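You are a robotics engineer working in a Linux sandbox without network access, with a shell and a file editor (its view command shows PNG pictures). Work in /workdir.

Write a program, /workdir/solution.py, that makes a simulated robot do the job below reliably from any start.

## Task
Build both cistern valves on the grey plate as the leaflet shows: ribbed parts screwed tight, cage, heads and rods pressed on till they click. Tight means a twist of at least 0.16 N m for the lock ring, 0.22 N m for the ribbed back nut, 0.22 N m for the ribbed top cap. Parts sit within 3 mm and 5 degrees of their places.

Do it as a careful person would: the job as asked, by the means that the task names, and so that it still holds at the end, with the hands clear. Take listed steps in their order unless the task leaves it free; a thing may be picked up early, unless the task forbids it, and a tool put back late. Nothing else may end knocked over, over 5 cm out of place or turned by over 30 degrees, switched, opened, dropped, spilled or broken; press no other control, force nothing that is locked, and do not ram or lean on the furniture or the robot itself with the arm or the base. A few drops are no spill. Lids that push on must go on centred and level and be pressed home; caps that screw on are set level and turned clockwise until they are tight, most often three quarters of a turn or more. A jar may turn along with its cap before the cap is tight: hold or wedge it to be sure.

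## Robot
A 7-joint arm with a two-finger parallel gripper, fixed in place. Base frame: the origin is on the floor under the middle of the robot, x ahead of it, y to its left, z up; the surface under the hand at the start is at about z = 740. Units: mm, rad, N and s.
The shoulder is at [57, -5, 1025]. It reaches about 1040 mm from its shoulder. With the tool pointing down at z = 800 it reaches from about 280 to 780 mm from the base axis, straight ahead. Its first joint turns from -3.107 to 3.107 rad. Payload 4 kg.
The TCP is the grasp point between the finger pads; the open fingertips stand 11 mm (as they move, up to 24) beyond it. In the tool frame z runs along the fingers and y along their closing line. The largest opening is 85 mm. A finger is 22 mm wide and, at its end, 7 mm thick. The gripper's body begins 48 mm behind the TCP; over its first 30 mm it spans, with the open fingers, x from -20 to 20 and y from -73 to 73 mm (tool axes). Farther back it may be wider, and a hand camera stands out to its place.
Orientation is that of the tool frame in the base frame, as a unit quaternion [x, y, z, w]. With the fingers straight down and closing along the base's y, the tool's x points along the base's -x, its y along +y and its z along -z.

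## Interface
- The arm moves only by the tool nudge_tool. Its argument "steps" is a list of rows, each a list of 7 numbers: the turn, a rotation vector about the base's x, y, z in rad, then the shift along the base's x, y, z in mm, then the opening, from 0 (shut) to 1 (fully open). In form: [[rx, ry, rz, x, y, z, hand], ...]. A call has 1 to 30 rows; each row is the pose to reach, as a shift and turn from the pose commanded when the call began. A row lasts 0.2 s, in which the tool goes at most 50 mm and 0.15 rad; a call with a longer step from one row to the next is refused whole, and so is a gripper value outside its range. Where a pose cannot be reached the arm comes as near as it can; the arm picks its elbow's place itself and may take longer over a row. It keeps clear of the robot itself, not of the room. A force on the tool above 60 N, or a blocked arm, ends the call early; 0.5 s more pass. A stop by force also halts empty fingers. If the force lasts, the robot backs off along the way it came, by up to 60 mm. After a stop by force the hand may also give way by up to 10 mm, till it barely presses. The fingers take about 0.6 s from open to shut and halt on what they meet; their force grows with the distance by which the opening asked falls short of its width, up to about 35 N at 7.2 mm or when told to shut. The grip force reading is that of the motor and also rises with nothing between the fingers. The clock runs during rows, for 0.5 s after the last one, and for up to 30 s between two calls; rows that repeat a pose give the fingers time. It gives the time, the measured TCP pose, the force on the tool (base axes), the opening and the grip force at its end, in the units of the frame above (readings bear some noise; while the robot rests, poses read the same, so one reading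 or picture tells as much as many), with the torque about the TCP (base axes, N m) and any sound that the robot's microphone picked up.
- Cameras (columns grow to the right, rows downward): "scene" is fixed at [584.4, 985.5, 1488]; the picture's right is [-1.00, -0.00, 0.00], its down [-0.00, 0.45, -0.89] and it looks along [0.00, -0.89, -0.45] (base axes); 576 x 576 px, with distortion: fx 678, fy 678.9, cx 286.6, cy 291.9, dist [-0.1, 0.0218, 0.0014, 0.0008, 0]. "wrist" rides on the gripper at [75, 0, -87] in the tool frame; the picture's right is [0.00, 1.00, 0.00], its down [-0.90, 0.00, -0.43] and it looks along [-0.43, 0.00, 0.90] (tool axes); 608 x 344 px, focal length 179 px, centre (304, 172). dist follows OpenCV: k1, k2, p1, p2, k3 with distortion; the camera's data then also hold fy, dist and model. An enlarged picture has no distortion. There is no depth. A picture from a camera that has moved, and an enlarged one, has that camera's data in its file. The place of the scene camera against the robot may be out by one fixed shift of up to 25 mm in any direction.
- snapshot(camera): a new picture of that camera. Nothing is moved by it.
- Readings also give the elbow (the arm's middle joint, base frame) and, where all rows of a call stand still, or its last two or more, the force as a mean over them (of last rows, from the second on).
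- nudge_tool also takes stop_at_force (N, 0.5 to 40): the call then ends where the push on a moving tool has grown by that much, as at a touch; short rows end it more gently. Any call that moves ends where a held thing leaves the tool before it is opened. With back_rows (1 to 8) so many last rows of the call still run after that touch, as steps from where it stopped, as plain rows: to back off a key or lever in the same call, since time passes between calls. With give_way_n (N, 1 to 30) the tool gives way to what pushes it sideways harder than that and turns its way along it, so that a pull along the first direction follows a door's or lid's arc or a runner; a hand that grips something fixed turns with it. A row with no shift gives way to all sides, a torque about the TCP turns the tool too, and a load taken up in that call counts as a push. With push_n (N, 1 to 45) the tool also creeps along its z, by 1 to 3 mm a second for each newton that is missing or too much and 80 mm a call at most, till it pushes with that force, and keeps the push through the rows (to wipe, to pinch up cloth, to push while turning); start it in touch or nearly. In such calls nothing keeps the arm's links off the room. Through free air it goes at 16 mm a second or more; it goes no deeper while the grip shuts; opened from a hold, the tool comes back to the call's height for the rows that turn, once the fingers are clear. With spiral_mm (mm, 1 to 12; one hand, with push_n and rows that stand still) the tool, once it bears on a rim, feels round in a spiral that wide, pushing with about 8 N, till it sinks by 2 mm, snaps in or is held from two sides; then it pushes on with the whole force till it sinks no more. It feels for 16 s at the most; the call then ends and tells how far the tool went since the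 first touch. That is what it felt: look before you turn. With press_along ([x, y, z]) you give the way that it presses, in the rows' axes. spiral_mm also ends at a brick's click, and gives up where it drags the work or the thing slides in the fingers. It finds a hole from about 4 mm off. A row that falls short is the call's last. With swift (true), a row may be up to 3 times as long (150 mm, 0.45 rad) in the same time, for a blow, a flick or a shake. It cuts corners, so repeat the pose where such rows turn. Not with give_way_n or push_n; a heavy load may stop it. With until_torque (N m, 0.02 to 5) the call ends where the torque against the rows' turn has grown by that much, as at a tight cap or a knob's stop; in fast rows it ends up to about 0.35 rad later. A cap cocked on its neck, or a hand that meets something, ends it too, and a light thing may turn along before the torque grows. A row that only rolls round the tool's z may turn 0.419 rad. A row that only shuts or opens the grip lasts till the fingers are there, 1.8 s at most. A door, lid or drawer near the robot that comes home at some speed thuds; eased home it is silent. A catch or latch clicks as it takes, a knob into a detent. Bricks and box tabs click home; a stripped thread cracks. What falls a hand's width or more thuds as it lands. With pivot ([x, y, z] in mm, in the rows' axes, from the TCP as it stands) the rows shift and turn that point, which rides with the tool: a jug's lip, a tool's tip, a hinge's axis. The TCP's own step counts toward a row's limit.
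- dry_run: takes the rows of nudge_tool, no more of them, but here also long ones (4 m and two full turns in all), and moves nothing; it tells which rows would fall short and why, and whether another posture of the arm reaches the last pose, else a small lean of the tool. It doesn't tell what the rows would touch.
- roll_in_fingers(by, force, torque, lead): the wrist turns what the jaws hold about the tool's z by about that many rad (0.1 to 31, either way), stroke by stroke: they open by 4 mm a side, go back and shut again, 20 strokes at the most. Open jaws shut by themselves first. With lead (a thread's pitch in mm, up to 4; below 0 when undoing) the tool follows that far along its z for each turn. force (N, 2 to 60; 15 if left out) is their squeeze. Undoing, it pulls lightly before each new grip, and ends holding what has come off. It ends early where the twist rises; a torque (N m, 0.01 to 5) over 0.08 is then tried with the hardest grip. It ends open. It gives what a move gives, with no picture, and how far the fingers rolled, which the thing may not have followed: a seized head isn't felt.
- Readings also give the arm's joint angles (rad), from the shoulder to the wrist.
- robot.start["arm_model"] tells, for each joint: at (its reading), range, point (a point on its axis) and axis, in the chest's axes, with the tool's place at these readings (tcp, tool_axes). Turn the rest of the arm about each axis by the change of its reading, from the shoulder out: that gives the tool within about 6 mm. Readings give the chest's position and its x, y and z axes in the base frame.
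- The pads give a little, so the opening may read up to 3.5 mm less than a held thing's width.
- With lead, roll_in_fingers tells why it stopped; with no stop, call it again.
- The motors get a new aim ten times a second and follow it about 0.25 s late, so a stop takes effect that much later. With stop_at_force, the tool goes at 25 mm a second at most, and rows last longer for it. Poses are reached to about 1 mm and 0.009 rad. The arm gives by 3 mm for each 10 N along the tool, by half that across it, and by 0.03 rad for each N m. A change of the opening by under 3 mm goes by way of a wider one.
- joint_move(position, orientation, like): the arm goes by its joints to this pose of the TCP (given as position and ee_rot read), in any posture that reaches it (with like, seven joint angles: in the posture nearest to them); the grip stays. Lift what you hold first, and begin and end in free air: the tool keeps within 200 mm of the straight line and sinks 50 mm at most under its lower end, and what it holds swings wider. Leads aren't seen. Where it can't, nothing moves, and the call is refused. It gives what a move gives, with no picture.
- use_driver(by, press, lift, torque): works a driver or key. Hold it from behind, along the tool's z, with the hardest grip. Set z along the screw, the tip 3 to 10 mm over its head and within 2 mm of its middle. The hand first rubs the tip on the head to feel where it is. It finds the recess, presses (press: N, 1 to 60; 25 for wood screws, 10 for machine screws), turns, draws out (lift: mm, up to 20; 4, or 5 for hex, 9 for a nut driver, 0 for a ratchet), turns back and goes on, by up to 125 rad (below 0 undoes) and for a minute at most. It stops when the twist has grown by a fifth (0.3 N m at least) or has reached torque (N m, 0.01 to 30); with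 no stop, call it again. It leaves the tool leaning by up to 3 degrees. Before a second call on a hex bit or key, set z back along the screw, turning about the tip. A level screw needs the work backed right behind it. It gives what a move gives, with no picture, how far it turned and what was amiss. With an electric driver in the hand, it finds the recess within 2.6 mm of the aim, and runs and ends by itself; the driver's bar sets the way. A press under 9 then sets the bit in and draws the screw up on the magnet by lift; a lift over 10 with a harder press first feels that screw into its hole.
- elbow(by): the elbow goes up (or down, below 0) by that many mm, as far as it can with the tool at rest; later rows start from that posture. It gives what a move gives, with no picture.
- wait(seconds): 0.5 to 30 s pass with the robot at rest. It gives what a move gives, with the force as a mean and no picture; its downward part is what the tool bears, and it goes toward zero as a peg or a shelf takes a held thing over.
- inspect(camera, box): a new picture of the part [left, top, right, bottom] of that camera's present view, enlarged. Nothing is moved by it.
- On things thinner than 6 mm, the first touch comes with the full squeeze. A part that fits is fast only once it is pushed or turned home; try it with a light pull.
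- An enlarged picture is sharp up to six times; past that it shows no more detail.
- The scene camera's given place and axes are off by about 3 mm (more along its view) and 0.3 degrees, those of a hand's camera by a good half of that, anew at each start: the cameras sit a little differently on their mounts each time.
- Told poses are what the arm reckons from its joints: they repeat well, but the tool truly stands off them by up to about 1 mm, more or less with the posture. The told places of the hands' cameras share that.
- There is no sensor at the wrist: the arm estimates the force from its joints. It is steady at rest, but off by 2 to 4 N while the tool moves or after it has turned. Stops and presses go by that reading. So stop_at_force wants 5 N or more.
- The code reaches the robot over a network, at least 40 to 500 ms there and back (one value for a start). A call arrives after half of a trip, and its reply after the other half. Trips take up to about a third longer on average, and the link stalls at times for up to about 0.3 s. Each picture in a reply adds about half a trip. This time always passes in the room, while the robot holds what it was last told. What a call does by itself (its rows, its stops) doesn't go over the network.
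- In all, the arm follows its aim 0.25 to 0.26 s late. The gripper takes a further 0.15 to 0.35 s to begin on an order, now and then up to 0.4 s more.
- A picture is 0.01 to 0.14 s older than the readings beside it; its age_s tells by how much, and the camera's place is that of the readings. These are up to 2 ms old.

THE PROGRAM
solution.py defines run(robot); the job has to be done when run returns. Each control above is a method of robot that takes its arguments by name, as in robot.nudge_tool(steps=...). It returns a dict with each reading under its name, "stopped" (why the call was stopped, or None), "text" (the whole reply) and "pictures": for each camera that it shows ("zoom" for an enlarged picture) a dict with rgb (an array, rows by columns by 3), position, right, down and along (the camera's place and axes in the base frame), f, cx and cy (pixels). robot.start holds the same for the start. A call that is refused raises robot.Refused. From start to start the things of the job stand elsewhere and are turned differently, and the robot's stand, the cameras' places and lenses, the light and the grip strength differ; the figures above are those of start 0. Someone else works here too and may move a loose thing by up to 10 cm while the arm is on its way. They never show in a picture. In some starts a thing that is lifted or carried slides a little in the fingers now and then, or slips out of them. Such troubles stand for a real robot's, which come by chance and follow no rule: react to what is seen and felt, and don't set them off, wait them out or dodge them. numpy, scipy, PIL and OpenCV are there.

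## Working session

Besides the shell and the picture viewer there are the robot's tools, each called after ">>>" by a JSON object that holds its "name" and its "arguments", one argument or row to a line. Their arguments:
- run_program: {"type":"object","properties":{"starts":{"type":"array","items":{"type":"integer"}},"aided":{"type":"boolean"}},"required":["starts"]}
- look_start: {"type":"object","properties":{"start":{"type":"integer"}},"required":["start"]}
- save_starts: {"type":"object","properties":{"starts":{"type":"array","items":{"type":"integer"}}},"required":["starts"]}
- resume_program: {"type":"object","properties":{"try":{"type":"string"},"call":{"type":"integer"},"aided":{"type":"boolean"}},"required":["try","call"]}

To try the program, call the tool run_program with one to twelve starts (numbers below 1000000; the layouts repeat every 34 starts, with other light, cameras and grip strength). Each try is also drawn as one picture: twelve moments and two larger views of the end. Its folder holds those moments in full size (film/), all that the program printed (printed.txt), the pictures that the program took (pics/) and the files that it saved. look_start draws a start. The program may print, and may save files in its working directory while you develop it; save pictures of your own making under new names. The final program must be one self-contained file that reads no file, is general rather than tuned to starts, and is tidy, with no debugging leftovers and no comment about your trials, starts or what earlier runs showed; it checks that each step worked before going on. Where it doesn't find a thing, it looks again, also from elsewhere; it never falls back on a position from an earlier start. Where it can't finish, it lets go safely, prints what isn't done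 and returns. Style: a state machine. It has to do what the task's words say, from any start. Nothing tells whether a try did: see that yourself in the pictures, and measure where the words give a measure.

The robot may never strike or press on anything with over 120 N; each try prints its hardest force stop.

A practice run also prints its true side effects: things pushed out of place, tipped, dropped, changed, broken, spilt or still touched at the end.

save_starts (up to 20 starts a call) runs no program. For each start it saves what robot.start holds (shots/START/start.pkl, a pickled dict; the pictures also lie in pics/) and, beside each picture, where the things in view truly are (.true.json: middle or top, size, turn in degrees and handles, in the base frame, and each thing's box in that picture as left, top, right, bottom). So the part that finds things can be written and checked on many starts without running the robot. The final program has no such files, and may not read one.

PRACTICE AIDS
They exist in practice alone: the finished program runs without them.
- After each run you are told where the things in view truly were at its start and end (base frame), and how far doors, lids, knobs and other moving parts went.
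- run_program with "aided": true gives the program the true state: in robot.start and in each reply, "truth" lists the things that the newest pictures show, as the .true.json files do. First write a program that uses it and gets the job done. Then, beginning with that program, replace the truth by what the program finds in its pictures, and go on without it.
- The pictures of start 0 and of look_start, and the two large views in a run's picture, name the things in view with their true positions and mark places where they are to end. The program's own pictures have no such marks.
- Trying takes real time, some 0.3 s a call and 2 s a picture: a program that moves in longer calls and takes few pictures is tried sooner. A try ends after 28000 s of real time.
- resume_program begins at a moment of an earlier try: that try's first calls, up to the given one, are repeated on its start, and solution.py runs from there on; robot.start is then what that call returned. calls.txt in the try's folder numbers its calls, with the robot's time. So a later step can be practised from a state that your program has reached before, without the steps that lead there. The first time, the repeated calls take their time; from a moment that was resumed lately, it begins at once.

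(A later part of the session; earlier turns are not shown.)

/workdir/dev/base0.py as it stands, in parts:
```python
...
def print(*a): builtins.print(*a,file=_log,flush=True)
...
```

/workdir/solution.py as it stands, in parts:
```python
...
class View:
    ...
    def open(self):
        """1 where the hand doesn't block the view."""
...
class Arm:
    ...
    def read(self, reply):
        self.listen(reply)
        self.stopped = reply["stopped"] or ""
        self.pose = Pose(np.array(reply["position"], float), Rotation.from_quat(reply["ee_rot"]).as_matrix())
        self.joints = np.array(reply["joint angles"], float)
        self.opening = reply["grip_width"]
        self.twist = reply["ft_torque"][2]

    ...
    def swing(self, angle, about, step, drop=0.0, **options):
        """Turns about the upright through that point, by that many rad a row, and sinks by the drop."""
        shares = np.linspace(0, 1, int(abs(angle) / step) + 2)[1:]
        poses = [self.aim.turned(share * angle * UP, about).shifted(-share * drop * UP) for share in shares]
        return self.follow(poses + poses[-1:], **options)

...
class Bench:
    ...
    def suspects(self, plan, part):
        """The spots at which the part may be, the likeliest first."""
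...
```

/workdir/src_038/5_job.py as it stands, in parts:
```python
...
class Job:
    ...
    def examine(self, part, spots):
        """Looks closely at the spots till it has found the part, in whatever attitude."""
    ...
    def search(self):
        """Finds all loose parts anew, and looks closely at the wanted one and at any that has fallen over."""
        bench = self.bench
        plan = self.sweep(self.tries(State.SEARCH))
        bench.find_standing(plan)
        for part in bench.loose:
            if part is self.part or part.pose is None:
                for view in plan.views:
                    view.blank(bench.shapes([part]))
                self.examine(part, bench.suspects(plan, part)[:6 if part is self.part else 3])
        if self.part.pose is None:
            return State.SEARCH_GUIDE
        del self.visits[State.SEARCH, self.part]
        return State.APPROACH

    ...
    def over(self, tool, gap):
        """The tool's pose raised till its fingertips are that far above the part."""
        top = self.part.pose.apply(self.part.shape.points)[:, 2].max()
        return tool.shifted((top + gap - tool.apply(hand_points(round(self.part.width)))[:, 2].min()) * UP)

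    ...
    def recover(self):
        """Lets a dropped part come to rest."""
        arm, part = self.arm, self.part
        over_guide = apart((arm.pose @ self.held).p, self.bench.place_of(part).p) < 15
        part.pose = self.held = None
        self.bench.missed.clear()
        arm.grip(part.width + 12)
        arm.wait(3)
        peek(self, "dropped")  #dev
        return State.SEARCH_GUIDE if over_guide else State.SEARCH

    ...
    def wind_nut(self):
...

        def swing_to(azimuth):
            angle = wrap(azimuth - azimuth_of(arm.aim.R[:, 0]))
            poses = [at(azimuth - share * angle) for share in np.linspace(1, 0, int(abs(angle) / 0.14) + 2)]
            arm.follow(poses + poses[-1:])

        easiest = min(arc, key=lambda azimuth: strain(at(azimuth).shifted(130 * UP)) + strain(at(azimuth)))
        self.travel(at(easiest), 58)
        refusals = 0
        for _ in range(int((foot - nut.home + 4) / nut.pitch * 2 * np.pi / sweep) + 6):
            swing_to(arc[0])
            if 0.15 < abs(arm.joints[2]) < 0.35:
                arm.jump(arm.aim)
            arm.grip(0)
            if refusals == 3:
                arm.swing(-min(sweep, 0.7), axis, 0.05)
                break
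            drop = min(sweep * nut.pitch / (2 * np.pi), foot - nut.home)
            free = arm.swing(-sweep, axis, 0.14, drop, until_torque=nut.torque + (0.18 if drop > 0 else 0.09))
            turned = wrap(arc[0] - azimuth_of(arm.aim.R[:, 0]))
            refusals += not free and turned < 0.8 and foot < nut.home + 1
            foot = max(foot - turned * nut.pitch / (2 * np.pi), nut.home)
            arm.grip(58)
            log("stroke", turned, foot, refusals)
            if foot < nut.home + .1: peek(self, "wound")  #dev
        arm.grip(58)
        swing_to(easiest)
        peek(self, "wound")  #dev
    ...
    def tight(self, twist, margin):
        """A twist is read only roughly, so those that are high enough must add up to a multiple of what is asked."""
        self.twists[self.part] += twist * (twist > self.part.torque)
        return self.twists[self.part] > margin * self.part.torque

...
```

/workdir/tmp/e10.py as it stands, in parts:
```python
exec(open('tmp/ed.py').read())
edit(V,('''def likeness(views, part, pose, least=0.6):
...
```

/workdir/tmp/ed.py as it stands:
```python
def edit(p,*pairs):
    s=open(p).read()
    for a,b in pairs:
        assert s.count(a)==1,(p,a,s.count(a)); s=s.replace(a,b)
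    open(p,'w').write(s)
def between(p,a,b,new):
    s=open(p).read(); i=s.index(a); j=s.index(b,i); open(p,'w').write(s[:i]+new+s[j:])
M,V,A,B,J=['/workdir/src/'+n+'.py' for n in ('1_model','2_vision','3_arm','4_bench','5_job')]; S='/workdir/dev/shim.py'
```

```bash
cd /workdir; tmp/S 039_start3 50 128 | cut -c1-200 | head -50; echo; tmp/L 039_start18 60 90 200 | head -70
```

```text
51 hold -148.17 ((0.0, 50), 1.3000000000000003, ([-1.81, 1.48, 0. , 0.77, -1.36, 1.4 , 2.24]))
51 INJECT ribbed back nut lean 108.79
52 !REFUSED joint_move it found no way there; nothing moved {'position': [192.56272853845334, -714.1223639483286, 945.5063569504794], 'like': [-1.8103562947135294, 1.1840
67 tumbled ribbed back nut [214.45 -719.78 783.42] 0.12 88.45 TRUE d [-21.5 5.9 32.7] foot 0 yaw 21 tilt 0
67 tumbled ribbed back nut [214.45 -719.78 783.42] 0.12 88.45 TRUE d [-21.5 5.9 32.7] foot 0 yaw 21 tilt 0
67 tumbled ribbed back nut [214.45 -719.78 783.42] 0.12 88.45 TRUE d [-21.5 5.9 32.7] foot 0 yaw 21 tilt 0
67 == CHOOSE ribbed back nut 1 clicks 0 real 213
67 == SEARCH ribbed back nut 1 clicks 0 real 213
93 found blue float [491.68 -91.32 740. ] 0.87 TRUE d [-0.3 -0.3 0. ] foot 0 yaw 52 tilt 0
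93 found flush seal [734.71 -250.54 740. ] 0.79 TRUE d [-0.3 -0.5 0. ] foot 0 yaw 143 tilt 0
93 found yellow float [541.2 -13.87 740. ] 0.79 TRUE d [0.2 0.1 0. ] foot 0 yaw 1 tilt 0
93 found overflow pipe [718.08 -103.39 740. ] 0.78 TRUE d [0.1 0.6 0.5] foot 0 yaw -121 tilt 0
93 found weight ring [404.7 -111.14 740. ] 0.77 TRUE d [-0.3 -0.1 0. ] foot 0 yaw 91 tilt 0
93 found lock ring [698.53 103.8 740. ] 0.77 TRUE d [-0.5 -0.2 0.8] foot 0 yaw 22 tilt 0
93 found ribbed top cap [238.38 -602.03 740. ] 0.76 TRUE d [0.4 -0. 0.5] foot 0 yaw -151 tilt 0
93 found diaphragm plug [307.12 -180.9 740. ] 0.76 TRUE d [0.1 -0.9 0.6] foot 0 yaw 71 tilt 0
93 found inlet head [373.83 -416.84 740. ] 0.75 TRUE d [0.8 0.2 0.6] foot 0 yaw -3 tilt 0
93 found ribbed back nut [261.13 -724.15 740. ] 0.71 TRUE d [1.1 -0.2 0.2] foot 0 yaw 21 tilt 0
93 found rubber washer [459.86 -177. 740. ] 0.69 TRUE d [-0.1 -0. 0.5] foot 0 yaw 167 tilt 0
93 found green push rod [649.75 -242.81 740. ] 0.68 TRUE d [0.7 0.2 0. ] foot 0 yaw -92 tilt 0
93 found orange push rod [407.19 -337.32 740. ] 0.65 TRUE d [0.2 -0.3 0. ] foot 0 yaw -62 tilt 0
93 found rod head [852.48 64.75 740. ] 0.62 TRUE d [-0.5 0.8 0. ] foot 0 yaw -70 tilt 0
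93 found valve cage [823.87 -56.62 740. ] 0.60 TRUE d [-0.1 0.4 0.1] foot 0 yaw 126 tilt 0
93 found inlet filter [358.46 -217.48 740. ] 0.56 TRUE d [0.5 -0.5 0.5] foot 0 yaw -105 tilt 0
102 tumbled ribbed back nut [261.13 -724.15 748.25] 0.67 0.00 TRUE d [1. -0.2 0.2] foot 0 yaw 21 tilt 0
102 tumbled ribbed back nut [261.13 -724.15 748.25] 0.67 0.00 TRUE d [1. -0.2 0.2] foot 0 yaw 21 tilt 0
102 tumbled ribbed back nut [261.13 -724.15 748.25] 0.67 0.00 TRUE d [1. -0.2 0.2] foot 0 yaw 21 tilt 0
102 == APPROACH ribbed back nut 1 clicks 0 real 319
102 hold 8.09 ((0.0, 50), 0.20000000000000062, ([-1.31, 1.21, 0. , 0.69, -0.03, 1.05, 0.17]))
107 loose ribbed back nut 0.61 [-0.17 -0.11 0. ] TRUE d [0.8 -0.3 0.2] foot 0 yaw 21 tilt 0
107 == PICK ribbed back nut 1 clicks 0 real 344
109 loose ribbed back nut 0.60 [0.23 0.06 0. ] TRUE d [1.1 -0.2 0.2] foot 0 yaw 21 tilt 0
111 gripped ribbed back nut TRUE d [0. -0.2 0.3] foot 0 yaw 21 tilt 0
112 == SET_DOWN ribbed back nut 1 clicks 0 real 355
112 hold 6.21 ((0.0, 50), 0.19507905321651853, ([-1.48, 0.74, 0. , 1.8 , 0. , 0.4 , -0. ]))
126 tumbled ribbed back nut [105.08 -518.82 748.95] 0.64 0.00 TRUE d [0.5 0.2 0.2] foot 0 yaw 2 tilt 0
126 tumbled ribbed back nut [105.08 -518.82 748.95] 0.64 0.00 TRUE d [0.5 0.2 0.2] foot 0 yaw 2 tilt 0
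126 tumbled ribbed back nut [105.08 -518.82 748.95] 0.64 0.00 TRUE d [0.5 0.2 0.2] foot 0 yaw 2 tilt 0
126 == CHOOSE ribbed back nut 2 clicks 0 real 409
126 RESULT ribbed back nut from 0 to 0 calls 59 set downs 1
126 hold -25.46 ((0.0, 64), 0.5999999999999996, ([-1.55, 1.19, 0. , 0.9 , -0.58, 1.31, -1.01]))

60   > joint {} [757.3,-73.4,916.0] F [-0.2,-0.5,-1.2] T [0.06,-0.09,-0.1] w 85.30 0.00 q3,6,7 [-0,1.71,-0.0] t 162.50  
62   > joint {} [757.7,-73.4,915.8] F [-0.4,-0.5,-1.6] T [0.07,0.04,-0.18] w 85.30 0.10 q3,6,7 [0.07,1.71,-1.99] t 169.10  
63 tumbled ribbed back nut [779.33 -76.16 783.57] 0.58 102.97 TRUE d [-0.8 -0.2 -0. ] foot -3 yaw -35 tilt 103
63 tumbled ribbed back nut [779.33 -76.16 783.57] 0.58 102.97 TRUE d [-0.8 -0.2 -0. ] foot -3 yaw -35 tilt 103
63 tumbled ribbed back nut [779.33 -76.16 783.57] 0.58 102.97 TRUE d [-0.8 -0.2 -0. ] foot -3 yaw -35 tilt 103
63 == CHOOSE ribbed back nut 1 clicks 0 real 219
63 == APPROACH ribbed back nut 1 clicks 0 real 219
63 hold 15.88 ((0,50),0.2971387084116923,array([-0.23, 1.17, 0.  , 0.81,-0.32, 1.07, 1.33]))
64   > joint {} [769.4,-82.3,850.2] F [0.2,0.3,-0.6] T [0.11,0.04,-0.13] w 85.30 0.00 q3,6,7 [-0.04,1.22,1.27] t 187.20  
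65   > nudge {n:1,last:[0,0,0,0,0,0,0.59]} [769.4,-82.2,850.2] F [0.16,0,-0.36] T [0.15,0.01,-0.11] w 50.40 0.00 q3,6,7 [-0.04,1.22,1.27] t 188.60  
66 loose ribbed back nut 0.59 [0.31 0.21 0.  ] TRUE d [-0.4  0.  -0. ] foot -3 yaw -35 tilt 103
66 == PICK ribbed back nut 1 clicks 0 real 234
67   > nudge {saf:8,n:18,last:[0,0,0,0.31,0.21,-81.09,0.59]} [769.7,-82.1,768.8] F [1.0,-1.5,0.4] T [0.13,0.17,0.08] w 50.40 0.10 q3,6,7 [-0.06,1.06,1.31] t 193.10  
68 loose ribbed back nut 0.60 [-0.02 -0.1   0.  ] TRUE d [-0.5 -0.1 -0. ] foot -3 yaw -35 tilt 103
69   > nudge {n:1,last:[0,0,0,0,0,0,0.0]} [769.7,-82.1,768.9] F [0.18,-1.65,0.21] T [0.2,-0.04,0.0] w 34.90 20.40 q3,6,7 [-0.06,1.06,1.31] t 195.30  
70 gripped ribbed back nut TRUE d [-0.3 -0.2 -0. ] foot -3 yaw -35 tilt 103
71   > nudge {n:4,last:[0,0,0,0,0,25.0,0.0]} [769.6,-81.7,794.4] F [1.1,-1.4,0.2] T [0.13,0.18,-0.07] w 34.90 20.60 q3,6,7 [-0.05,1.1,1.29] t 196.80  
71 == SET_DOWN ribbed back nut 1 clicks 0 real 244
71 hold 39.54 ((0,50),0.8680761082897481,array([1.91,1.  ,0.  ,1.65,1.75,0.66,0.65]))
72   > nudge {n:8,last:[0,0,0,0,0,175.01,0.0]} [769.7,-82.1,969.4] F [0.5,-0.8,1.5] T [-0.01,0.12,0.0] w 34.90 21.60 q3,6,7 [-0.05,1.54,1.18] t 200.20  
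72   !REFUSED joint_move it found no way there; nothing moved {position:[21.616626987989786,674.2296572959924,969.1635036700109],like:[1.9060061270335547,0.6477254505142287,0,1.577748441810371,1.21145
73   > joint {} [606.3,417.4,940.5] F [0.4,-1.5,-0.7] T [0.24,0.15,-0.03] w 34.90 20.60 q3,6,7 [0,1.12,1.27] t 203.70  
73   !REFUSED joint_move it found no way there; nothing moved {position:[21.616626987989786,674.2296572959924,969.1635036700109],like:[1.9060061270335547,0.6477254505142287,0,1.577748441810371,1.21145
74   > joint {} [370.3,612.6,959.6] F [1.1,-0.5,0.6] T [0.1,0.4,-0.01] w 34.90 20.90 q3,6,7 [0,0.9,1.3] t 206.70  
74   !REFUSED joint_move it found no way there; nothing moved {position:[21.616626987989786,674.2296572959924,969.1635036700109],like:[1.9060061270335547,0.6477254505142287,0,1.577748441810371,1.21145
74 HINDERED Traceback (most recent call last):
74 == SET_DOWN ribbed back nut 2 clicks 0 real 263
74 hold 39.73 ((0.12822296348234843,50),0.8680761082897481,array([ 1.28, 1.08, 0.  , 1.41,-1.3 , 0.85,-0.88]))
75   > nudge {n:3,last:[0,0,0,0,0,53.72,0.0]} [369.0,612.5,1013.5] F [1.0,-0.2,-0.9] T [0.14,0.3,-0.03] w 34.90 20.70 q3,6,7 [-0.03,1.01,1.41] t 209.70  
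75   !REFUSED joint_move it found no way there; nothing moved {position:[27.65263823431386,675.4398857546448,1014.1635036700109],like:[1.2815356605479629,0.7141454477301474,0,1.2788391836686706,-0.975
76   > joint {} [183.0,603.0,925.3] F [0.6,-0.6,0.6] T [-0.03,0.12,-0.04] w 34.90 20.80 q3,6,7 [-0.02,1.03,-0.01] t 215.50  
77   > joint {} [27.2,675.7,1014.2] F [-1.0,0.6,0.1] T [-0.1,-0.15,-0.15] w 34.90 20.90 q3,6,7 [-0.04,1.05,-1.45] t 221.30  
78   > nudge {saf:14,n:12,last:[0,0,0,0,0,-225.0,0.0]} [27.9,675.6,788.8] F [2.4,0.5,2.2] T [-0.37,0.08,0.32] w 34.90 20.90 q3,6,7 [-0.16,0.76,-0.96] t 231.10  
79   > nudge {saf:7,n:7,last:[0,0,0,0,0,-15.0,0.0]} [27.9,675.9,773.9] F [-0.6,0.4,-0.5] T [0.04,0.07,0.0] w 34.90 21.10 q3,6,7 [-0.17,0.74,-0.94] t 233.10  
80   > nudge {n:1,last:[0,0,0,0,0,0,0.59]} [27.9,675.9,774.0] F [-0.75,-0.02,-0.98] T [0.08,0.04,-0.1] w 49.70 0.00 q3,6,7 [-0.17,0.74,-0.94] t 234.20  
81   > wait {seconds:1.5} [27.9,675.8,773.9] F [-0.81,-0.07,-1.77] T [0.13,0.16,-0.11] w 49.70 0.00 q3,6,7 [-0.17,0.74,-0.94] t 236.30  
82   > nudge {n:1,last:[0,0,0,0,0,15.0,0.59]} [27.6,675.0,788.2] F [-0.8,1.4,-2.2] T [0.19,0.12,-0.05] w 49.70 0.10 q3,6,7 [-0.17,0.76,-0.96] t 237.10  
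83   > joint {} [23.5,679.1,890.1] F [-2.0,-0.7,-1.3] T [0.3,-0.32,0.08] w 49.70 0.00 q3,6,7 [0.03,1.48,-1.99] t 241.20  
84   > nudge {n:1,last:[0,0,0,0,0,0,1.0]} [23.7,679.1,890.0] F [-1.51,-0.99,-0.59] T [0.38,-0.31,0.09] w 85.30 0.10 q3,6,7 [0.03,1.48,-1.99] t 242.30  
86   > joint {} [23.8,678.8,890.5] F [-1.6,0.4,-3.0] T [0.19,-0.1,0.01] w 85.30 0.00 q3,6,7 [-0.02,1.48,0.0] t 249.00  
88   > joint {} [23.3,679.3,890.1] F [0.7,0.6,-1.0] T [0.12,0.36,0.02] w 85.30 0.00 q3,6,7 [-0.03,1.47,1.99] t 255.70  
89 tumbled ribbed back nut [ 23.49 678.91 758.46] 0.61 0.00 TRUE d [-0.4 -0.7  0.2] foot 0 yaw -125 tilt 0
89 tumbled ribbed back nut [ 23.49 678.91 758.46] 0.61 0.00 TRUE d [-0.4 -0.7  0.2] foot 0 yaw -125 tilt 0
89 tumbled ribbed back nut [ 23.49 678.91 758.46] 0.61 0.00 TRUE d [-0.4 -0.7  0.2] foot 0 yaw -125 tilt 0
89 == CHOOSE ribbed back nut 2 clicks 0 real 342
89 RESULT ribbed back nut from 103 to 0 calls 26 set downs 2
89 hold -25.16 ((0,64),0.5999999999999996,array([ 0.2 , 1.2 , 0.  , 0.89,-0.63, 0.67,-2.  ]))
90   > nudge {n:8,last:[0,0,0,2.26,-41.94,175.31,1.0]} [25.8,636.7,1065.7] F [-0.9,2.1,-1.3] T [-0.04,0.07,-0.05] w 85.30 0.00 q3,6,7 [-0.05,1.9,2.0] t 265.90  
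```

```bash
cd /workdir && cat src/2_vision.py | sed -n 1,700p
```

```text
# ---------------------------------------------------------------- pictures

TABLE_COLOUR = np.array([0.331, 0.42, 0.368], np.float32)
HUES = {"red": (0, 14), "orange": (26, 10), "yellow": (48, 11), "green": (138, 20), "blue": (218, 20)}


def ramp(x, zero, one):
    return np.clip((x - zero) / (one - zero), 0, 1)


def table_colour(rgb):
    """The table's colour in a wide picture, where it is the greenest large area."""
    pixels = cv2.blur(rgb, (5, 5))[::3, ::3].reshape(-1, 3).astype(np.float32)
    pixels = pixels[pixels.min(1) > 30]
    tint = np.log(pixels[:, 1:2] / pixels[:, [0, 2]])
    chosen = tint.sum(1) > np.percentile(tint.sum(1), 88)
    for _ in range(4):
        chosen = np.linalg.norm(tint - np.median(tint[chosen], 0), axis=1) < 0.08
    return np.median(pixels[chosen], 0)


class View:
    """A picture of the wrist camera, with the hand's state as it was taken."""

    def __init__(self, picture, tool, opening, table, mount):
        self.rgb, self.f = picture["rgb"], picture["f"]
        self.centre = np.array([picture["cx"], picture["cy"]]) - 0.5
        self.size = np.array(self.rgb.shape[1::-1])
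        axes = np.column_stack([picture[key] for key in ("right", "down", "along")])
        self.told = Pose(np.array(picture["position"], float), turn(turn_vector(axes)))
        self.tool, self.opening, self.table = tool, opening, table
        self.screens, self.earlier = [], self.rgb
        self.remount(mount)

    def remount(self, mount):
        """Corrects the told camera by the mount's error: a shift and a turn in its own axes."""
        self.camera = self.told @ Pose(mount[:3], turn(mount[3:]))
        self.eye = self.camera.p

    def project(self, points):
        v = (points - self.eye) @ self.camera.R
        return v[..., :2] / np.maximum(v[..., 2:], 1) * self.f + self.centre

    def sample(self, image, points):
        pixels = self.project(points).astype(np.float32)
        values = cv2.remap(image, pixels.reshape(len(points), -1, 2), None, cv2.INTER_LINEAR)
        return values.reshape(points.shape[:-1])

    def scale(self, point):
        """Pixels to the mm at that point."""
        return self.f / max((point - self.eye) @ self.camera.R[:, 2], 20)

    @cached_property
    def open(self):
        """1 where the hand doesn't block the view."""
        mask = np.ones(self.size[::-1], np.float32)
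        for box in hand_boxes(self.opening)[:9]:
            corners = np.stack(np.meshgrid(*(box + [[-0.7], [0.7]]).T), -1).reshape(-1, 3)
            pixels = np.clip(self.project(self.tool.apply(corners)), -2e4, 2e4)
            cv2.fillConvexPoly(mask, cv2.convexHull(pixels.astype(np.int32)), 0)
        return mask

    @cached_property
    def colours(self):
        """For each colour, how much each pixel has it, from 0 to 1."""
        rgb = cv2.GaussianBlur(self.rgb.astype(np.float32) + 1, (0, 0), 0.8) * (TABLE_COLOUR / self.table)
        hue, saturation, value = cv2.split(cv2.cvtColor(rgb, cv2.COLOR_RGB2HSV))
        red, green, blue = cv2.split(np.log(rgb))
        greenish = ramp(green - 0.6 * red - 0.4 * blue, 0.07, 0.12) * ramp(abs(hue - 140), 70, 55)
        table = greenish * ramp(saturation, 0.5, 0.4) * self.open
        value = value / (np.median(value[table > 0.5]) if table.mean() > 0.05 else TABLE_COLOUR[1])
        plain = (1 - greenish) * ramp(saturation, 0.35, 0.25)
        vivid = ramp(saturation, 0.36, 0.5) * ramp(value, 0.2, 0.35)
        colours = {name: vivid * ramp(abs((hue - mid + 180) % 360 - 180), half + 4, half - 1)
                   for name, (mid, half) in HUES.items()}
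        colours["wood"] = ramp(abs(hue - 30), 16, 12) * ramp(saturation, 0.25, 0.35)
        colours["orange"] *= np.maximum(ramp(saturation, 0.55, 0.72), ramp(saturation * value, 0.72, 0.9))
        colours["table"] = table * ramp(value, 0.15, 0.25)
        colours["black"] = np.maximum(plain * ramp(value, 1.15, 0.6), ramp(value, 0.25, 0.15))
        colours["glossy black"] = np.maximum(colours["black"], 0.35 * plain)
        colours["white"] = plain * ramp(value, 0.55, 1.15)
        colours["steel"] = plain * ramp(value, 0.4, 0.65)
        colours["grey"] = np.maximum(colours["steel"], colours["green"] + colours["orange"])
        return {name: mask * self.open for name, mask in colours.items()}

    @cached_property
    def gradient(self):
        image = cv2.GaussianBlur(np.sqrt(self.rgb.astype(np.float32) + 8), (0, 0), 0.9)
        gx, gy = cv2.Scharr(image, -1, 1, 0) / 32, cv2.Scharr(image, -1, 0, 1) / 32
        grain = float(np.median(np.linalg.norm(gx, axis=2))) + 0.01
        return gx / grain, gy / grain

    def edge_maps(self, spread):
        """For each of eight directions, how strong an edge runs that way within so many pixels."""
        gx, gy = self.gradient
        slopes = [np.linalg.norm(gy * np.cos(a) - gx * np.sin(a), axis=2) for a in np.arange(8) * np.pi / 8]
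        near = cv2.getStructuringElement(cv2.MORPH_ELLIPSE, (int(spread) | 1,) * 2)
        strengths = (np.maximum(slopes[i] - 1.5 * slopes[i - 4] - 2, 0) * self.open for i in range(8))
        return np.array([cv2.GaussianBlur(cv2.dilate(s / (s + 3), near), (0, 0), spread / 2) for s in strengths])

    def outline_match(self, edge_maps, shape, pose, shifts):
        """For each of the shifts, how well the shape's edges lie on those of the maps."""
        points, tangents = shape.edges(pose.inverse().apply(self.eye), shape.extent / 5)
        points, middle = pose.apply(points), pose.apply(shape.middle)
        pixels = self.project(points)
        along = self.project(points + 0.1 * tangents @ pose.R.T) - pixels
        directions = np.round(azimuth_of(along.T) * 8 / np.pi).astype(int) % 8
        pixels = pixels + (self.project(middle + shifts) - self.project(middle))[:, None]
        columns, rows = np.clip(pixels + 0.5, 0, self.size - 1).astype(int).transpose(2, 0, 1)
        return edge_maps[directions, rows, columns].mean(1)

    def shows(self, points, shape):
        """Which of the shape's points neither the hand nor one of the other shapes hides."""
        shown = self.sample(self.open, points) > 0.99
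        for screen, pose in self.screens:
            if screen is not shape:
                shown[shown] = ~screen.hides(pose.inverse().apply(points[shown]), pose.inverse().apply(self.eye))
        return shown

    def probe(self, shape, pose, reach):
        """Looks across the shape's edges for edges in the picture, that many mm either way.

        Gives the points, the pixels that each moves across its edge per mm of shift,
        and the offsets and strengths of what was found.
        """
        scale = self.scale(pose.apply(shape.middle))
        points, tangents = shape.edges(pose.inverse().apply(self.eye), max(1.0, 2.5 / scale))
        points, tangents = pose.apply(points), tangents @ pose.R.T
        shown = self.shows(points, shape)
        if shown.sum() < 12:
            return None
        points, tangents = points[shown], tangents[shown]
        pixels = self.project(points)
        along = unit(self.project(points + 0.1 * tangents) - pixels)
        across = np.c_[-along[:, 1], along[:, 0]]
        span = int(reach * scale) + 3
        steps = np.arange(-span, span + 1)
        lines = (pixels[:, None] + across[:, None] * steps[:, None]).astype(np.float32)
        gx, gy, free = (cv2.remap(g, lines, None, cv2.INTER_LINEAR) for g in (*self.gradient, self.open))
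        normal, skew = (np.linalg.norm(gx * d[:, :1, None] + gy * d[:, 1:, None], axis=2)
                        for d in (across, along))
        a, b, c = normal[:, :-2], normal[:, 1:-1], normal[:, 2:]
        peaks = np.maximum(b - 2 * skew[:, 1:-1] - 1, 0) * ((b > a) & (b >= c)) * free[:, 1:-1]
        offsets = steps[1:-1] + np.clip((a - c) / np.minimum(2 * (a + c - 2 * b), -1e-6), -0.5, 0.5)
        slope = np.stack([((self.project(points + 0.01 * e) - pixels) * across).sum(1) * 100
                          for e in np.eye(3)], 1)
        return points, slope, offsets, peaks / (peaks + 3)

    def silhouette(self, shape, pose):
        mask = np.zeros(self.size[::-1], np.uint8)
        for facet in np.clip(16 * self.project(pose.apply(shape.facets)), -3e5, 3e5).astype(np.int32):
            cv2.fillConvexPoly(mask, facet, 1, cv2.LINE_8, 4)
        return mask

    def blank(self, shapes):
        """Leaves these known shapes out of the picture from now on."""
        known = np.max([self.silhouette(*placed) for placed in shapes], 0)
        rest = 1 - cv2.dilate(known, np.ones((5, 5), np.uint8))
        self.colours = {name: mask * rest for name, mask in self.colours.items()}
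        self.open = self.open * rest

    @cached_property
    def change(self):
        """How much each pixel differs from the earlier picture from the same place, from 0 to 1."""
        now, then = (np.log(cv2.GaussianBlur(rgb.astype(np.float32), (0, 0), 1) + 12)
                     for rgb in (self.rgb, self.earlier))
        then += np.median(now - then, (0, 1))
        near = np.ones((5, 5), np.uint8)
        return ramp(np.maximum(now - cv2.dilate(then, near), cv2.erode(then, near) - now).max(2), 0.08, 0.2)


# ---------------------------------------------------------------- fitting shapes

def settle(probes, blurs, stiffness, rest=0.0):
    """The change of parameters that lays the probed edges on those of the pictures.

    A probe is (pixels per parameter, offsets, strengths, pixels per mm). Edges attract
    over each of the blurs (mm) in turn; the stiffness draws the parameters to rest.
    """
    x = np.zeros(len(stiffness))
    for blur in np.repeat(blurs, 4):
        matrix, vector = np.diag(stiffness), stiffness * rest
        for slope, offsets, strengths, scale in probes:
            miss = (offsets - (slope @ x)[:, None]) / max(blur * scale, 0.8)
            weights = strengths * np.exp(-0.5 * miss ** 2)
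            matrix = matrix + (slope.T * weights.sum(1)) @ slope
            vector = vector + slope.T @ (weights * offsets).sum(1)
        x = np.linalg.solve(matrix, vector)
    return x


SLIDE = np.eye(6)[:2]
SHIFT = np.eye(6)[:3]
SPIN = np.eye(6)[[0, 1, 5]]
FREE = np.eye(6)


def fit_shape(views, shape, pose, freedom=SLIDE, reaches=(5, 2.5, 1)):
    """Moves the pose onto the pictures' edges; freedom lists the allowed shifts and turns."""
    for reach in reaches:
        middle, probes = pose.apply(shape.middle), []
        for view in views:
            if found := view.probe(shape, pose, reach):
                points, slope, offsets, strengths = found
                slope = np.c_[slope, np.cross(points - middle, slope) / shape.extent] @ freedom.T
                probes.append((slope, offsets, strengths, view.scale(middle)))
        step = settle(probes, [reach / 2, reach / 4], np.full(len(freedom), 0.5)) @ freedom
        pose = pose.turned(step[3:] / shape.extent, middle).shifted(step[:3])
    return pose


def edge_support(view, shape, pose, blur=0.3):
    """The share of the shape's edges that the picture bears out. Near ones count most."""
    found = view.probe(shape, pose, 2 * blur)
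    if found is None:
        return 0.0
    _, slope, offsets, strengths = found
    miss = offsets / max(blur * view.scale(pose.p), 1.0)
    return float(np.average((strengths * np.exp(-0.5 * miss ** 2)).max(1), weights=(slope ** 2).sum(1)))


def colour_support(view, part, pose):
    """The share of the part's visible skin that has its colour in the picture."""
    shape = part.shape
    points, corners = shape.facets[:, [0, 3]].mean(1), view.project(pose.apply(shape.facets))
    a, b = corners[:, 2] - corners[:, 0], corners[:, 3] - corners[:, 1]
    shown = view.shows(pose.apply(points), shape) & ~shape.hides(points, pose.inverse().apply(view.eye))
    areas = abs(a[:, 0] * b[:, 1] - a[:, 1] * b[:, 0]) * shown
    return areas @ view.sample(view.colours[part.colour], pose.apply(points)) / (areas.sum() + 1)


def likeness(views, part, pose):
    """How well the pictures show that part there, by colour and by edges: 0 to about 1."""
    scores = []
    for view in views:
        if view.shows(pose.apply(part.shape.points), part.shape).mean() < 0.6:
            continue
        inside = view.silhouette(part.shape, pose)
        band = 2 * int(3 * view.scale(pose.p) + 1) + 1
        around = cv2.dilate(inside, np.ones((band, band), np.uint8)) - inside
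        colour = view.colours[part.colour]
        within, outside = (cv2.mean(colour, m)[0] / (cv2.mean(view.open, m)[0] + 1e-3)
                           for m in (inside, around))
        match = max(min(within / part.coloured, 1) - 0.7 * outside, 0)
        scores.append(np.sqrt(match * edge_support(view, part.shape, pose)))
    return float(np.sum(scores) / (len(scores) + 0.1))


# ---------------------------------------------------------------- the table from above

class Plan:
    """A grid over the reachable part of the table, filled in from several views."""
    CELL = 3.0

    def __init__(self, views):
        self.views = views
        x, y = np.meshgrid(np.arange(-330, 1200, self.CELL), np.arange(-1140, 1140, self.CELL))
        self.points = np.stack([x, y, TABLE + 0 * x], -1)
        bare = np.max([view.sample(view.colours["table"], self.points) for view in views], 0) > 0.6
        labels, _ = ndimage.label(ndimage.binary_opening(bare, iterations=2))
        sizes = np.bincount(labels.ravel(), minlength=2)
        bare = (labels > 0) & (sizes[labels] > 0.1 * sizes[1:].max())
        top = np.zeros(x.shape, np.uint8)
        if bare.any():
            cv2.fillConvexPoly(top, cv2.convexHull(cv2.findNonZero(bare.astype(np.uint8))), 1)
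        left, low, width, depth = cv2.boundingRect(top)
        window = np.s_[max(low - 8, 0):low + depth + 8, max(left - 8, 0):left + width + 8]
        self.points, self.bare, self.top = self.points[window], bare[window], top[window] > 0

    def depth(self, mask):
        """How far inside the mask each cell lies; below 0 outside."""
        inside, outside = (cv2.distanceTransform(m.astype(np.uint8), cv2.DIST_L2, 5) for m in (mask, ~mask))
        return np.clip(inside - outside, -300, 300) * self.CELL

    def lookup(self, grid, points):
        cells = np.round((points[..., :2] - self.points[0, 0, :2]) / self.CELL).astype(int)
        return grid[np.clip(cells[..., 1], 0, grid.shape[0] - 1), np.clip(cells[..., 0], 0, grid.shape[1] - 1)]

    def share(self, colour, height, new=False):
        """The share of the views that show this colour at this height, or that newly show it."""
        total, count = 0, 0.15
        for view in self.views:
            pixels = view.project(self.points + height * UP).astype(np.float32)
            layer = view.colours[colour] * (view.change if new else 1)
            total = total + cv2.remap(layer, pixels, None, cv2.INTER_LINEAR)
            count = count + cv2.remap(view.open, pixels, None, cv2.INTER_LINEAR)
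        return total / count

    def spots(self, part, allowed, count):
        """The places whose colour best suits the part standing there."""
        corners, tall = part.shape.corners, part.shape.height > 30
        reach = np.hypot(*np.mgrid[-16:17, -16:17]) * self.CELL
        bore = 0 if tall else corners[:, 0].min()
        score = 0
        for height in np.linspace(0.25, 0.95, 2 + tall) * part.shape.height:
            off = abs(corners[:, 1] - height)
            radius = corners[off <= off.min() + 3, 0].max()
            body = (reach <= radius) & (reach >= bore)
            halo = (reach > radius + 4) & (reach < radius + 14) | (reach < bore - 4)
            kernel = body / body.sum() - 0.9 * halo / halo.sum()
            score = score + cv2.filter2D(self.share(part.colour, height) ** 2, -1, kernel)
        return self.peaks(score * allowed, count)

    def peaks(self, score, count):
        peaks = np.argwhere((score == ndimage.maximum_filter(score, 11)) & (score > 0.02))
        peaks = peaks[np.argsort(-score[tuple(peaks.T)])][:count]
        return self.points[tuple(peaks.T)]

    def candidates(self, part, allowed):
        """(likeness, pose) for the places where the part may stand."""
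        for spot in self.spots(part, allowed, 4 if part.colour in HUES else 10):
            pose = fit_shape(self.views, part.shape, Pose(spot), reaches=(9, 4))
            pose = face_sockets(self.views, part, pose)
            yield likeness(self.views, part, pose), pose

    def patches(self, part, floor, likely, count):
        """The middles of the largest patches of the part's colour, however it may lie. New ones count most."""
        height = floor[..., None] + min(part.shape.radius, part.shape.height / 2)
        score = self.share(part.colour, height, True) ** 2 + 0.25 * likely * self.share(part.colour, height) ** 2
        score = 4 * ndimage.gaussian_filter(score, 0.7 * part.shape.extent / self.CELL)
        spots = self.peaks(score * (np.linalg.norm((self.points - SHOULDER)[..., :2], axis=-1) < REACH), count)
        return spots + self.lookup(height, spots) * UP

    def rectangle(self, inside, outside, half):
        """The middle and direction of a rectangle of that half size that parts these two layers, or None."""
        cells = np.dstack(np.meshgrid(*[np.arange(-46, 47) * self.CELL] * 2))
        best, found = 0.45, None
        for angle in np.arange(0, np.pi, 0.035):
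            out = (abs(cells @ turn(angle * UP)[:2, :2]) - half).max(2)
            body, halo = out < 0, (out > 3) & (out < 15)
            score = (cv2.filter2D(inside.astype(np.float32), -1, body / body.sum())
                     * cv2.filter2D(outside.astype(np.float32), -1, halo / halo.sum()))
            if score.max() > best:
                best, found = score.max(), (self.points.reshape(-1, 3)[score.argmax()], angle)
        log("rectangle", half, best, found)
        return found

    def plate(self):
        """The plate's pose, with its x from the flush valve to the fill valve."""
        found = self.rectangle((self.top & ~self.bare) * self.share("steel", 8), self.bare, PLATE_HALF)
        if found is None:
            return None
        middle, angle = found
        seat, ends = Part("seat", "white", SEAT, "flush"), []
        for way in (angle, angle + np.pi):
            pose = fit_shape(self.views, SEAT, Pose(middle - VALVE_SPACING / 2 * heading(way)), reaches=(12, 8, 4))
            ends.append((likeness(self.views, seat, pose), way, pose.p))
        _, way, foot = max(ends)
        return Pose(foot + VALVE_SPACING / 2 * heading(way), turn(way * UP))

    def rack(self):
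        """The wooden rack as a block, if it is in view."""
        wood = self.top * self.share("wood", RACK_HEIGHT) ** 2
        found = self.rectangle(wood, 1 - wood, RACK_HALF)
        return found and block(found[0], RACK_HEIGHT, 2, RACK_HALF, found[1])


def face_sockets(views, part, pose):
    """Turns the rod head about its axis so that its x points to the orange socket."""
    if part.name != "rod head":
        return pose
    angles = np.arange(0, 2 * np.pi, 0.05)
    spread = np.array([5.5 * heading(a) + z * UP for a in np.arange(8) * np.pi / 4 for z in (30, 35)])
    ways = SOCKET_OFFSET * np.array([heading(a) for a in angles])[:, None]
    score = sum(view.sample(view.colours[colour], pose.apply(side * ways + spread)).sum(1)
                for view in views for colour, side in (("orange", 1), ("green", -1)))
    score = ndimage.gaussian_filter1d(score, 2, mode="wrap")
    return Pose(pose.p, pose.R @ turn(angles[score.argmax()] * UP))


def tumbled_poses(views, part, spot):
    """(likeness, pose) for each attitude in which the part may lie near the spot."""
    shape, grain = part.shape, max(part.shape.extent / 12, 2.2)
    skin = shape.facets[::len(shape.facets) // 40 | 1].mean(1)
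    shifts = np.array(list(product(*[np.arange(-9, 10) * grain] * 2, (0, PLATE_HEIGHT, RACK_HEIGHT))))
    edge_maps = [view.edge_maps(grain * view.scale(spot)) for view in views]

    def best_shift(R):
        pose = Pose(at_height(spot - R @ shape.middle, -(shape.points @ R[2]).min()), R)
        scores = sum(view.sample(view.colours[part.colour], shifts[:, None] + pose.apply(skin)).mean(1)
                     * view.outline_match(maps, shape, pose, shifts) for view, maps in zip(views, edge_maps))
        return scores.max(), pose.shifted(shifts[scores.argmax()])

    rests = np.unique(shape.falls)
    propped = [lean for lean in np.arange(1, 10) * np.pi / 10 if abs(rests - lean).min() > 0.15]
    for lean in [*rests, *propped]:
        ways = np.linspace(0, 2 * np.pi, 1 + int(31 * np.sin(lean)), endpoint=False)
        guesses = sorted((best_shift(attitude(way, lean)) for way in ways), key=lambda guess: -guess[0])
        for _, pose in guesses[:1 if lean in propped else 3]:
            pose = fit_shape(views, shape, face_sockets(views, part, pose), FREE, (3 * grain, 2 * grain, 3, 1.5))
            yield likeness(views, part, pose), pose


def loose_pose(view, part, reach):
    """(likeness, pose) of a loose part, within about that reach of where it was last seen."""
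    shifts = [0 * UP] + [reach / 2 * heading(azimuth_of(view.tool.R[:, 1]) + way * np.pi / 2) for way in range(4)]
    fits = [fit_shape([view], part.shape, part.pose.shifted(by), SLIDE, (reach, reach / 2, 2, 1)) for by in shifts]
    support, pose = max(((edge_support(view, part.shape, fit), fit) for fit in fits), key=lambda fit: fit[0])
    return max(likeness([view], part, pose), support - 0.2), face_sockets([view], part, pose)


def held_pose(view, part, guess):
    """The pose of a held part, which may have slid or, if it is tall, swung between the pads."""
    shape, freedom = part.shape, FREE[[0, 1, 2, 5]] if part.name == "rod head" else SHIFT
    if shape.height > 49:
        freedom = np.vstack([freedom, np.r_[0, 0, 0, view.tool.R[:, 1]]])
    fits = []
    for drop in np.arange(-5, 26, 2.5):
        pose = fit_shape([view], shape, guess.shifted(-drop * UP), SLIDE, (4, 2))
        pose = fit_shape([view], shape, pose, freedom, (3, 2, 1, 1))
        trust = 0.88 + 0.12 * np.exp(-np.linalg.norm(pose.p - guess.p) / 4)
        fits.append((trust * edge_support(view, shape, pose), pose))
    return max(fits, key=lambda fit: fit[0])[1]


def seated_pose(views, part, place, highest):
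    """(support, pose) of a part on its guide, at its place or hanging up to so far above it."""
    support, pose = 0.0, place
    for lift in np.arange(0, highest, 3):
        fit = fit_shape(views, part.shape, face_sockets(views, part, place.shifted(lift * UP)), SHIFT, (3, 2, 1))
        score = np.mean([edge_support(view, part.shape, fit) * colour_support(view, part, fit) for view in views])
        if score > support and fit.p[2] > place.p[2] - 2.5 and apart(fit.p, place.p) < 4:
            support, pose = score, fit
    if pose.p[2] < place.p[2] + 2.5:
        pose = fit_shape(views, part.shape, pose.shifted((place.p - pose.p) * UP), SPIN, (2, 1))
        pose.p[2] = place.p[2]
    return support, pose


def calibrate(sightings, places):
    """Finds the camera mount's error and the true places of the fixed shapes together.

    A sighting is (view, shape, index into places).
    """
    mount, places = np.zeros(6), np.array(places)
    stiffness = np.r_[[8.0] * 3, [4e6] * 3, [0.1] * (2 * len(places))]
    for reach in (8, 6, 4, 3, 2, 1, 1):
        probes = []
        for view, shape, index in sightings:
            view.remount(mount)
            if found := view.probe(shape, Pose(places[index]), reach):
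                points, slope, offsets, strengths = found
                full = np.zeros((len(points), len(stiffness)))
                full[:, :3] = -slope @ view.camera.R
                full[:, 3:6] = -np.cross(points - view.eye, slope) @ view.camera.R
                full[:, 6 + 2 * index:8 + 2 * index] = slope[:, :2]
                probes.append((full, offsets, strengths, view.scale(places[index] + shape.middle)))
        step = settle(probes, [reach / 2, reach / 4], stiffness, np.r_[-mount, np.zeros(2 * len(places))])
        mount += step[:6]
        places[:, :2] += step[6:].reshape(-1, 2)
    return mount, places
```

```bash
cd /workdir && python3 - <<'EOF'
exec(open('tmp/ed.py').read())
edit(J,
("""        part.pose = self.held = None
        self.bench.missed.clear()
""","""        print(f"The {part.name} has slipped out of the fingers.")
        part.pose = self.held = None
        self.bench.missed.clear()
"""),
("""                self.examine(part, bench.suspects(plan, part)[:6 if part is self.part else 3])
""","""                self.examine(part, bench.suspects(plan, part)[:6 if part is self.part else 3])
                if part.pose and part.pose.lean > 0.5:
                    print(f"The {part.name} lies tipped over.")
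"""),
("""        self.twists[self.part] += twist * (twist > self.part.torque)
""","""        print(f"The {self.part.name} took a twist of {twist:.2f} N m.")
        self.twists[self.part] += twist * (twist > self.part.torque)
"""),
("""            free = arm.swing(-sweep, axis, 0.14, drop, until_torque=nut.torque + (0.18 if drop > 0 else 0.09))
""","""            free = arm.swing(-sweep, axis, 0.14, drop, until_torque=limit + 0.09 * (drop > 0))
"""),
("""        refusals = 0
""","""        refusals, limit = 0, nut.torque + 0.09
"""),
("""                arm.swing(-min(sweep, 0.7), axis, 0.05)
""","""                arm.swing(-min(sweep, 0.7), axis, 0.05)
                print(f"The {nut.name} took a twist of over {limit:.2f} N m.")
"""))
EOF
./build.sh && diff src_038/5_job.py src/5_job.py; python3 -c "
import numpy as np, json
print(type(0.31+0.09*(np.float64(1)>0)), json.dumps(0.31+0.09*(np.float64(1)>0)))"; awk 'length>120' solution.py; python3 -m pyflakes solution.py 2>&1 | head
```

```text
253a254,255
>                 if part.pose and part.pose.lean > 0.5:
>                     print(f"The {part.name} lies tipped over.")
421a424
>         print(f"The {part.name} has slipped out of the fingers.")
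450c453
<         refusals = 0
---
>         refusals, limit = 0, nut.torque + 0.09
457a461
>                 print(f"The {nut.name} took a twist of over {limit:.2f} N m.")
460c464
<             free = arm.swing(-sweep, axis, 0.14, drop, until_torque=nut.torque + (0.18 if drop > 0 else 0.09))
---
>             free = arm.swing(-sweep, axis, 0.14, drop, until_torque=limit + 0.09 * (drop > 0))
527a532
>         print(f"The {self.part.name} took a twist of {twist:.2f} N m.")
<class 'numpy.float64'> 0.4
python3.13: No module named pyflakes
```

```bash
cd /workdir && sed -i 's/until_torque=limit + 0.09 \* (drop > 0))/until_torque=limit + (0.09 if drop > 0 else 0))/' src/5_job.py && ./build.sh && grep -n "until_torque" solution.py && rm -rf src_040 && cp -r src src_040
```

```text
1751:            free = arm.swing(-sweep, axis, 0.14, drop, until_torque=limit + (0.09 if drop > 0 else 0))
```

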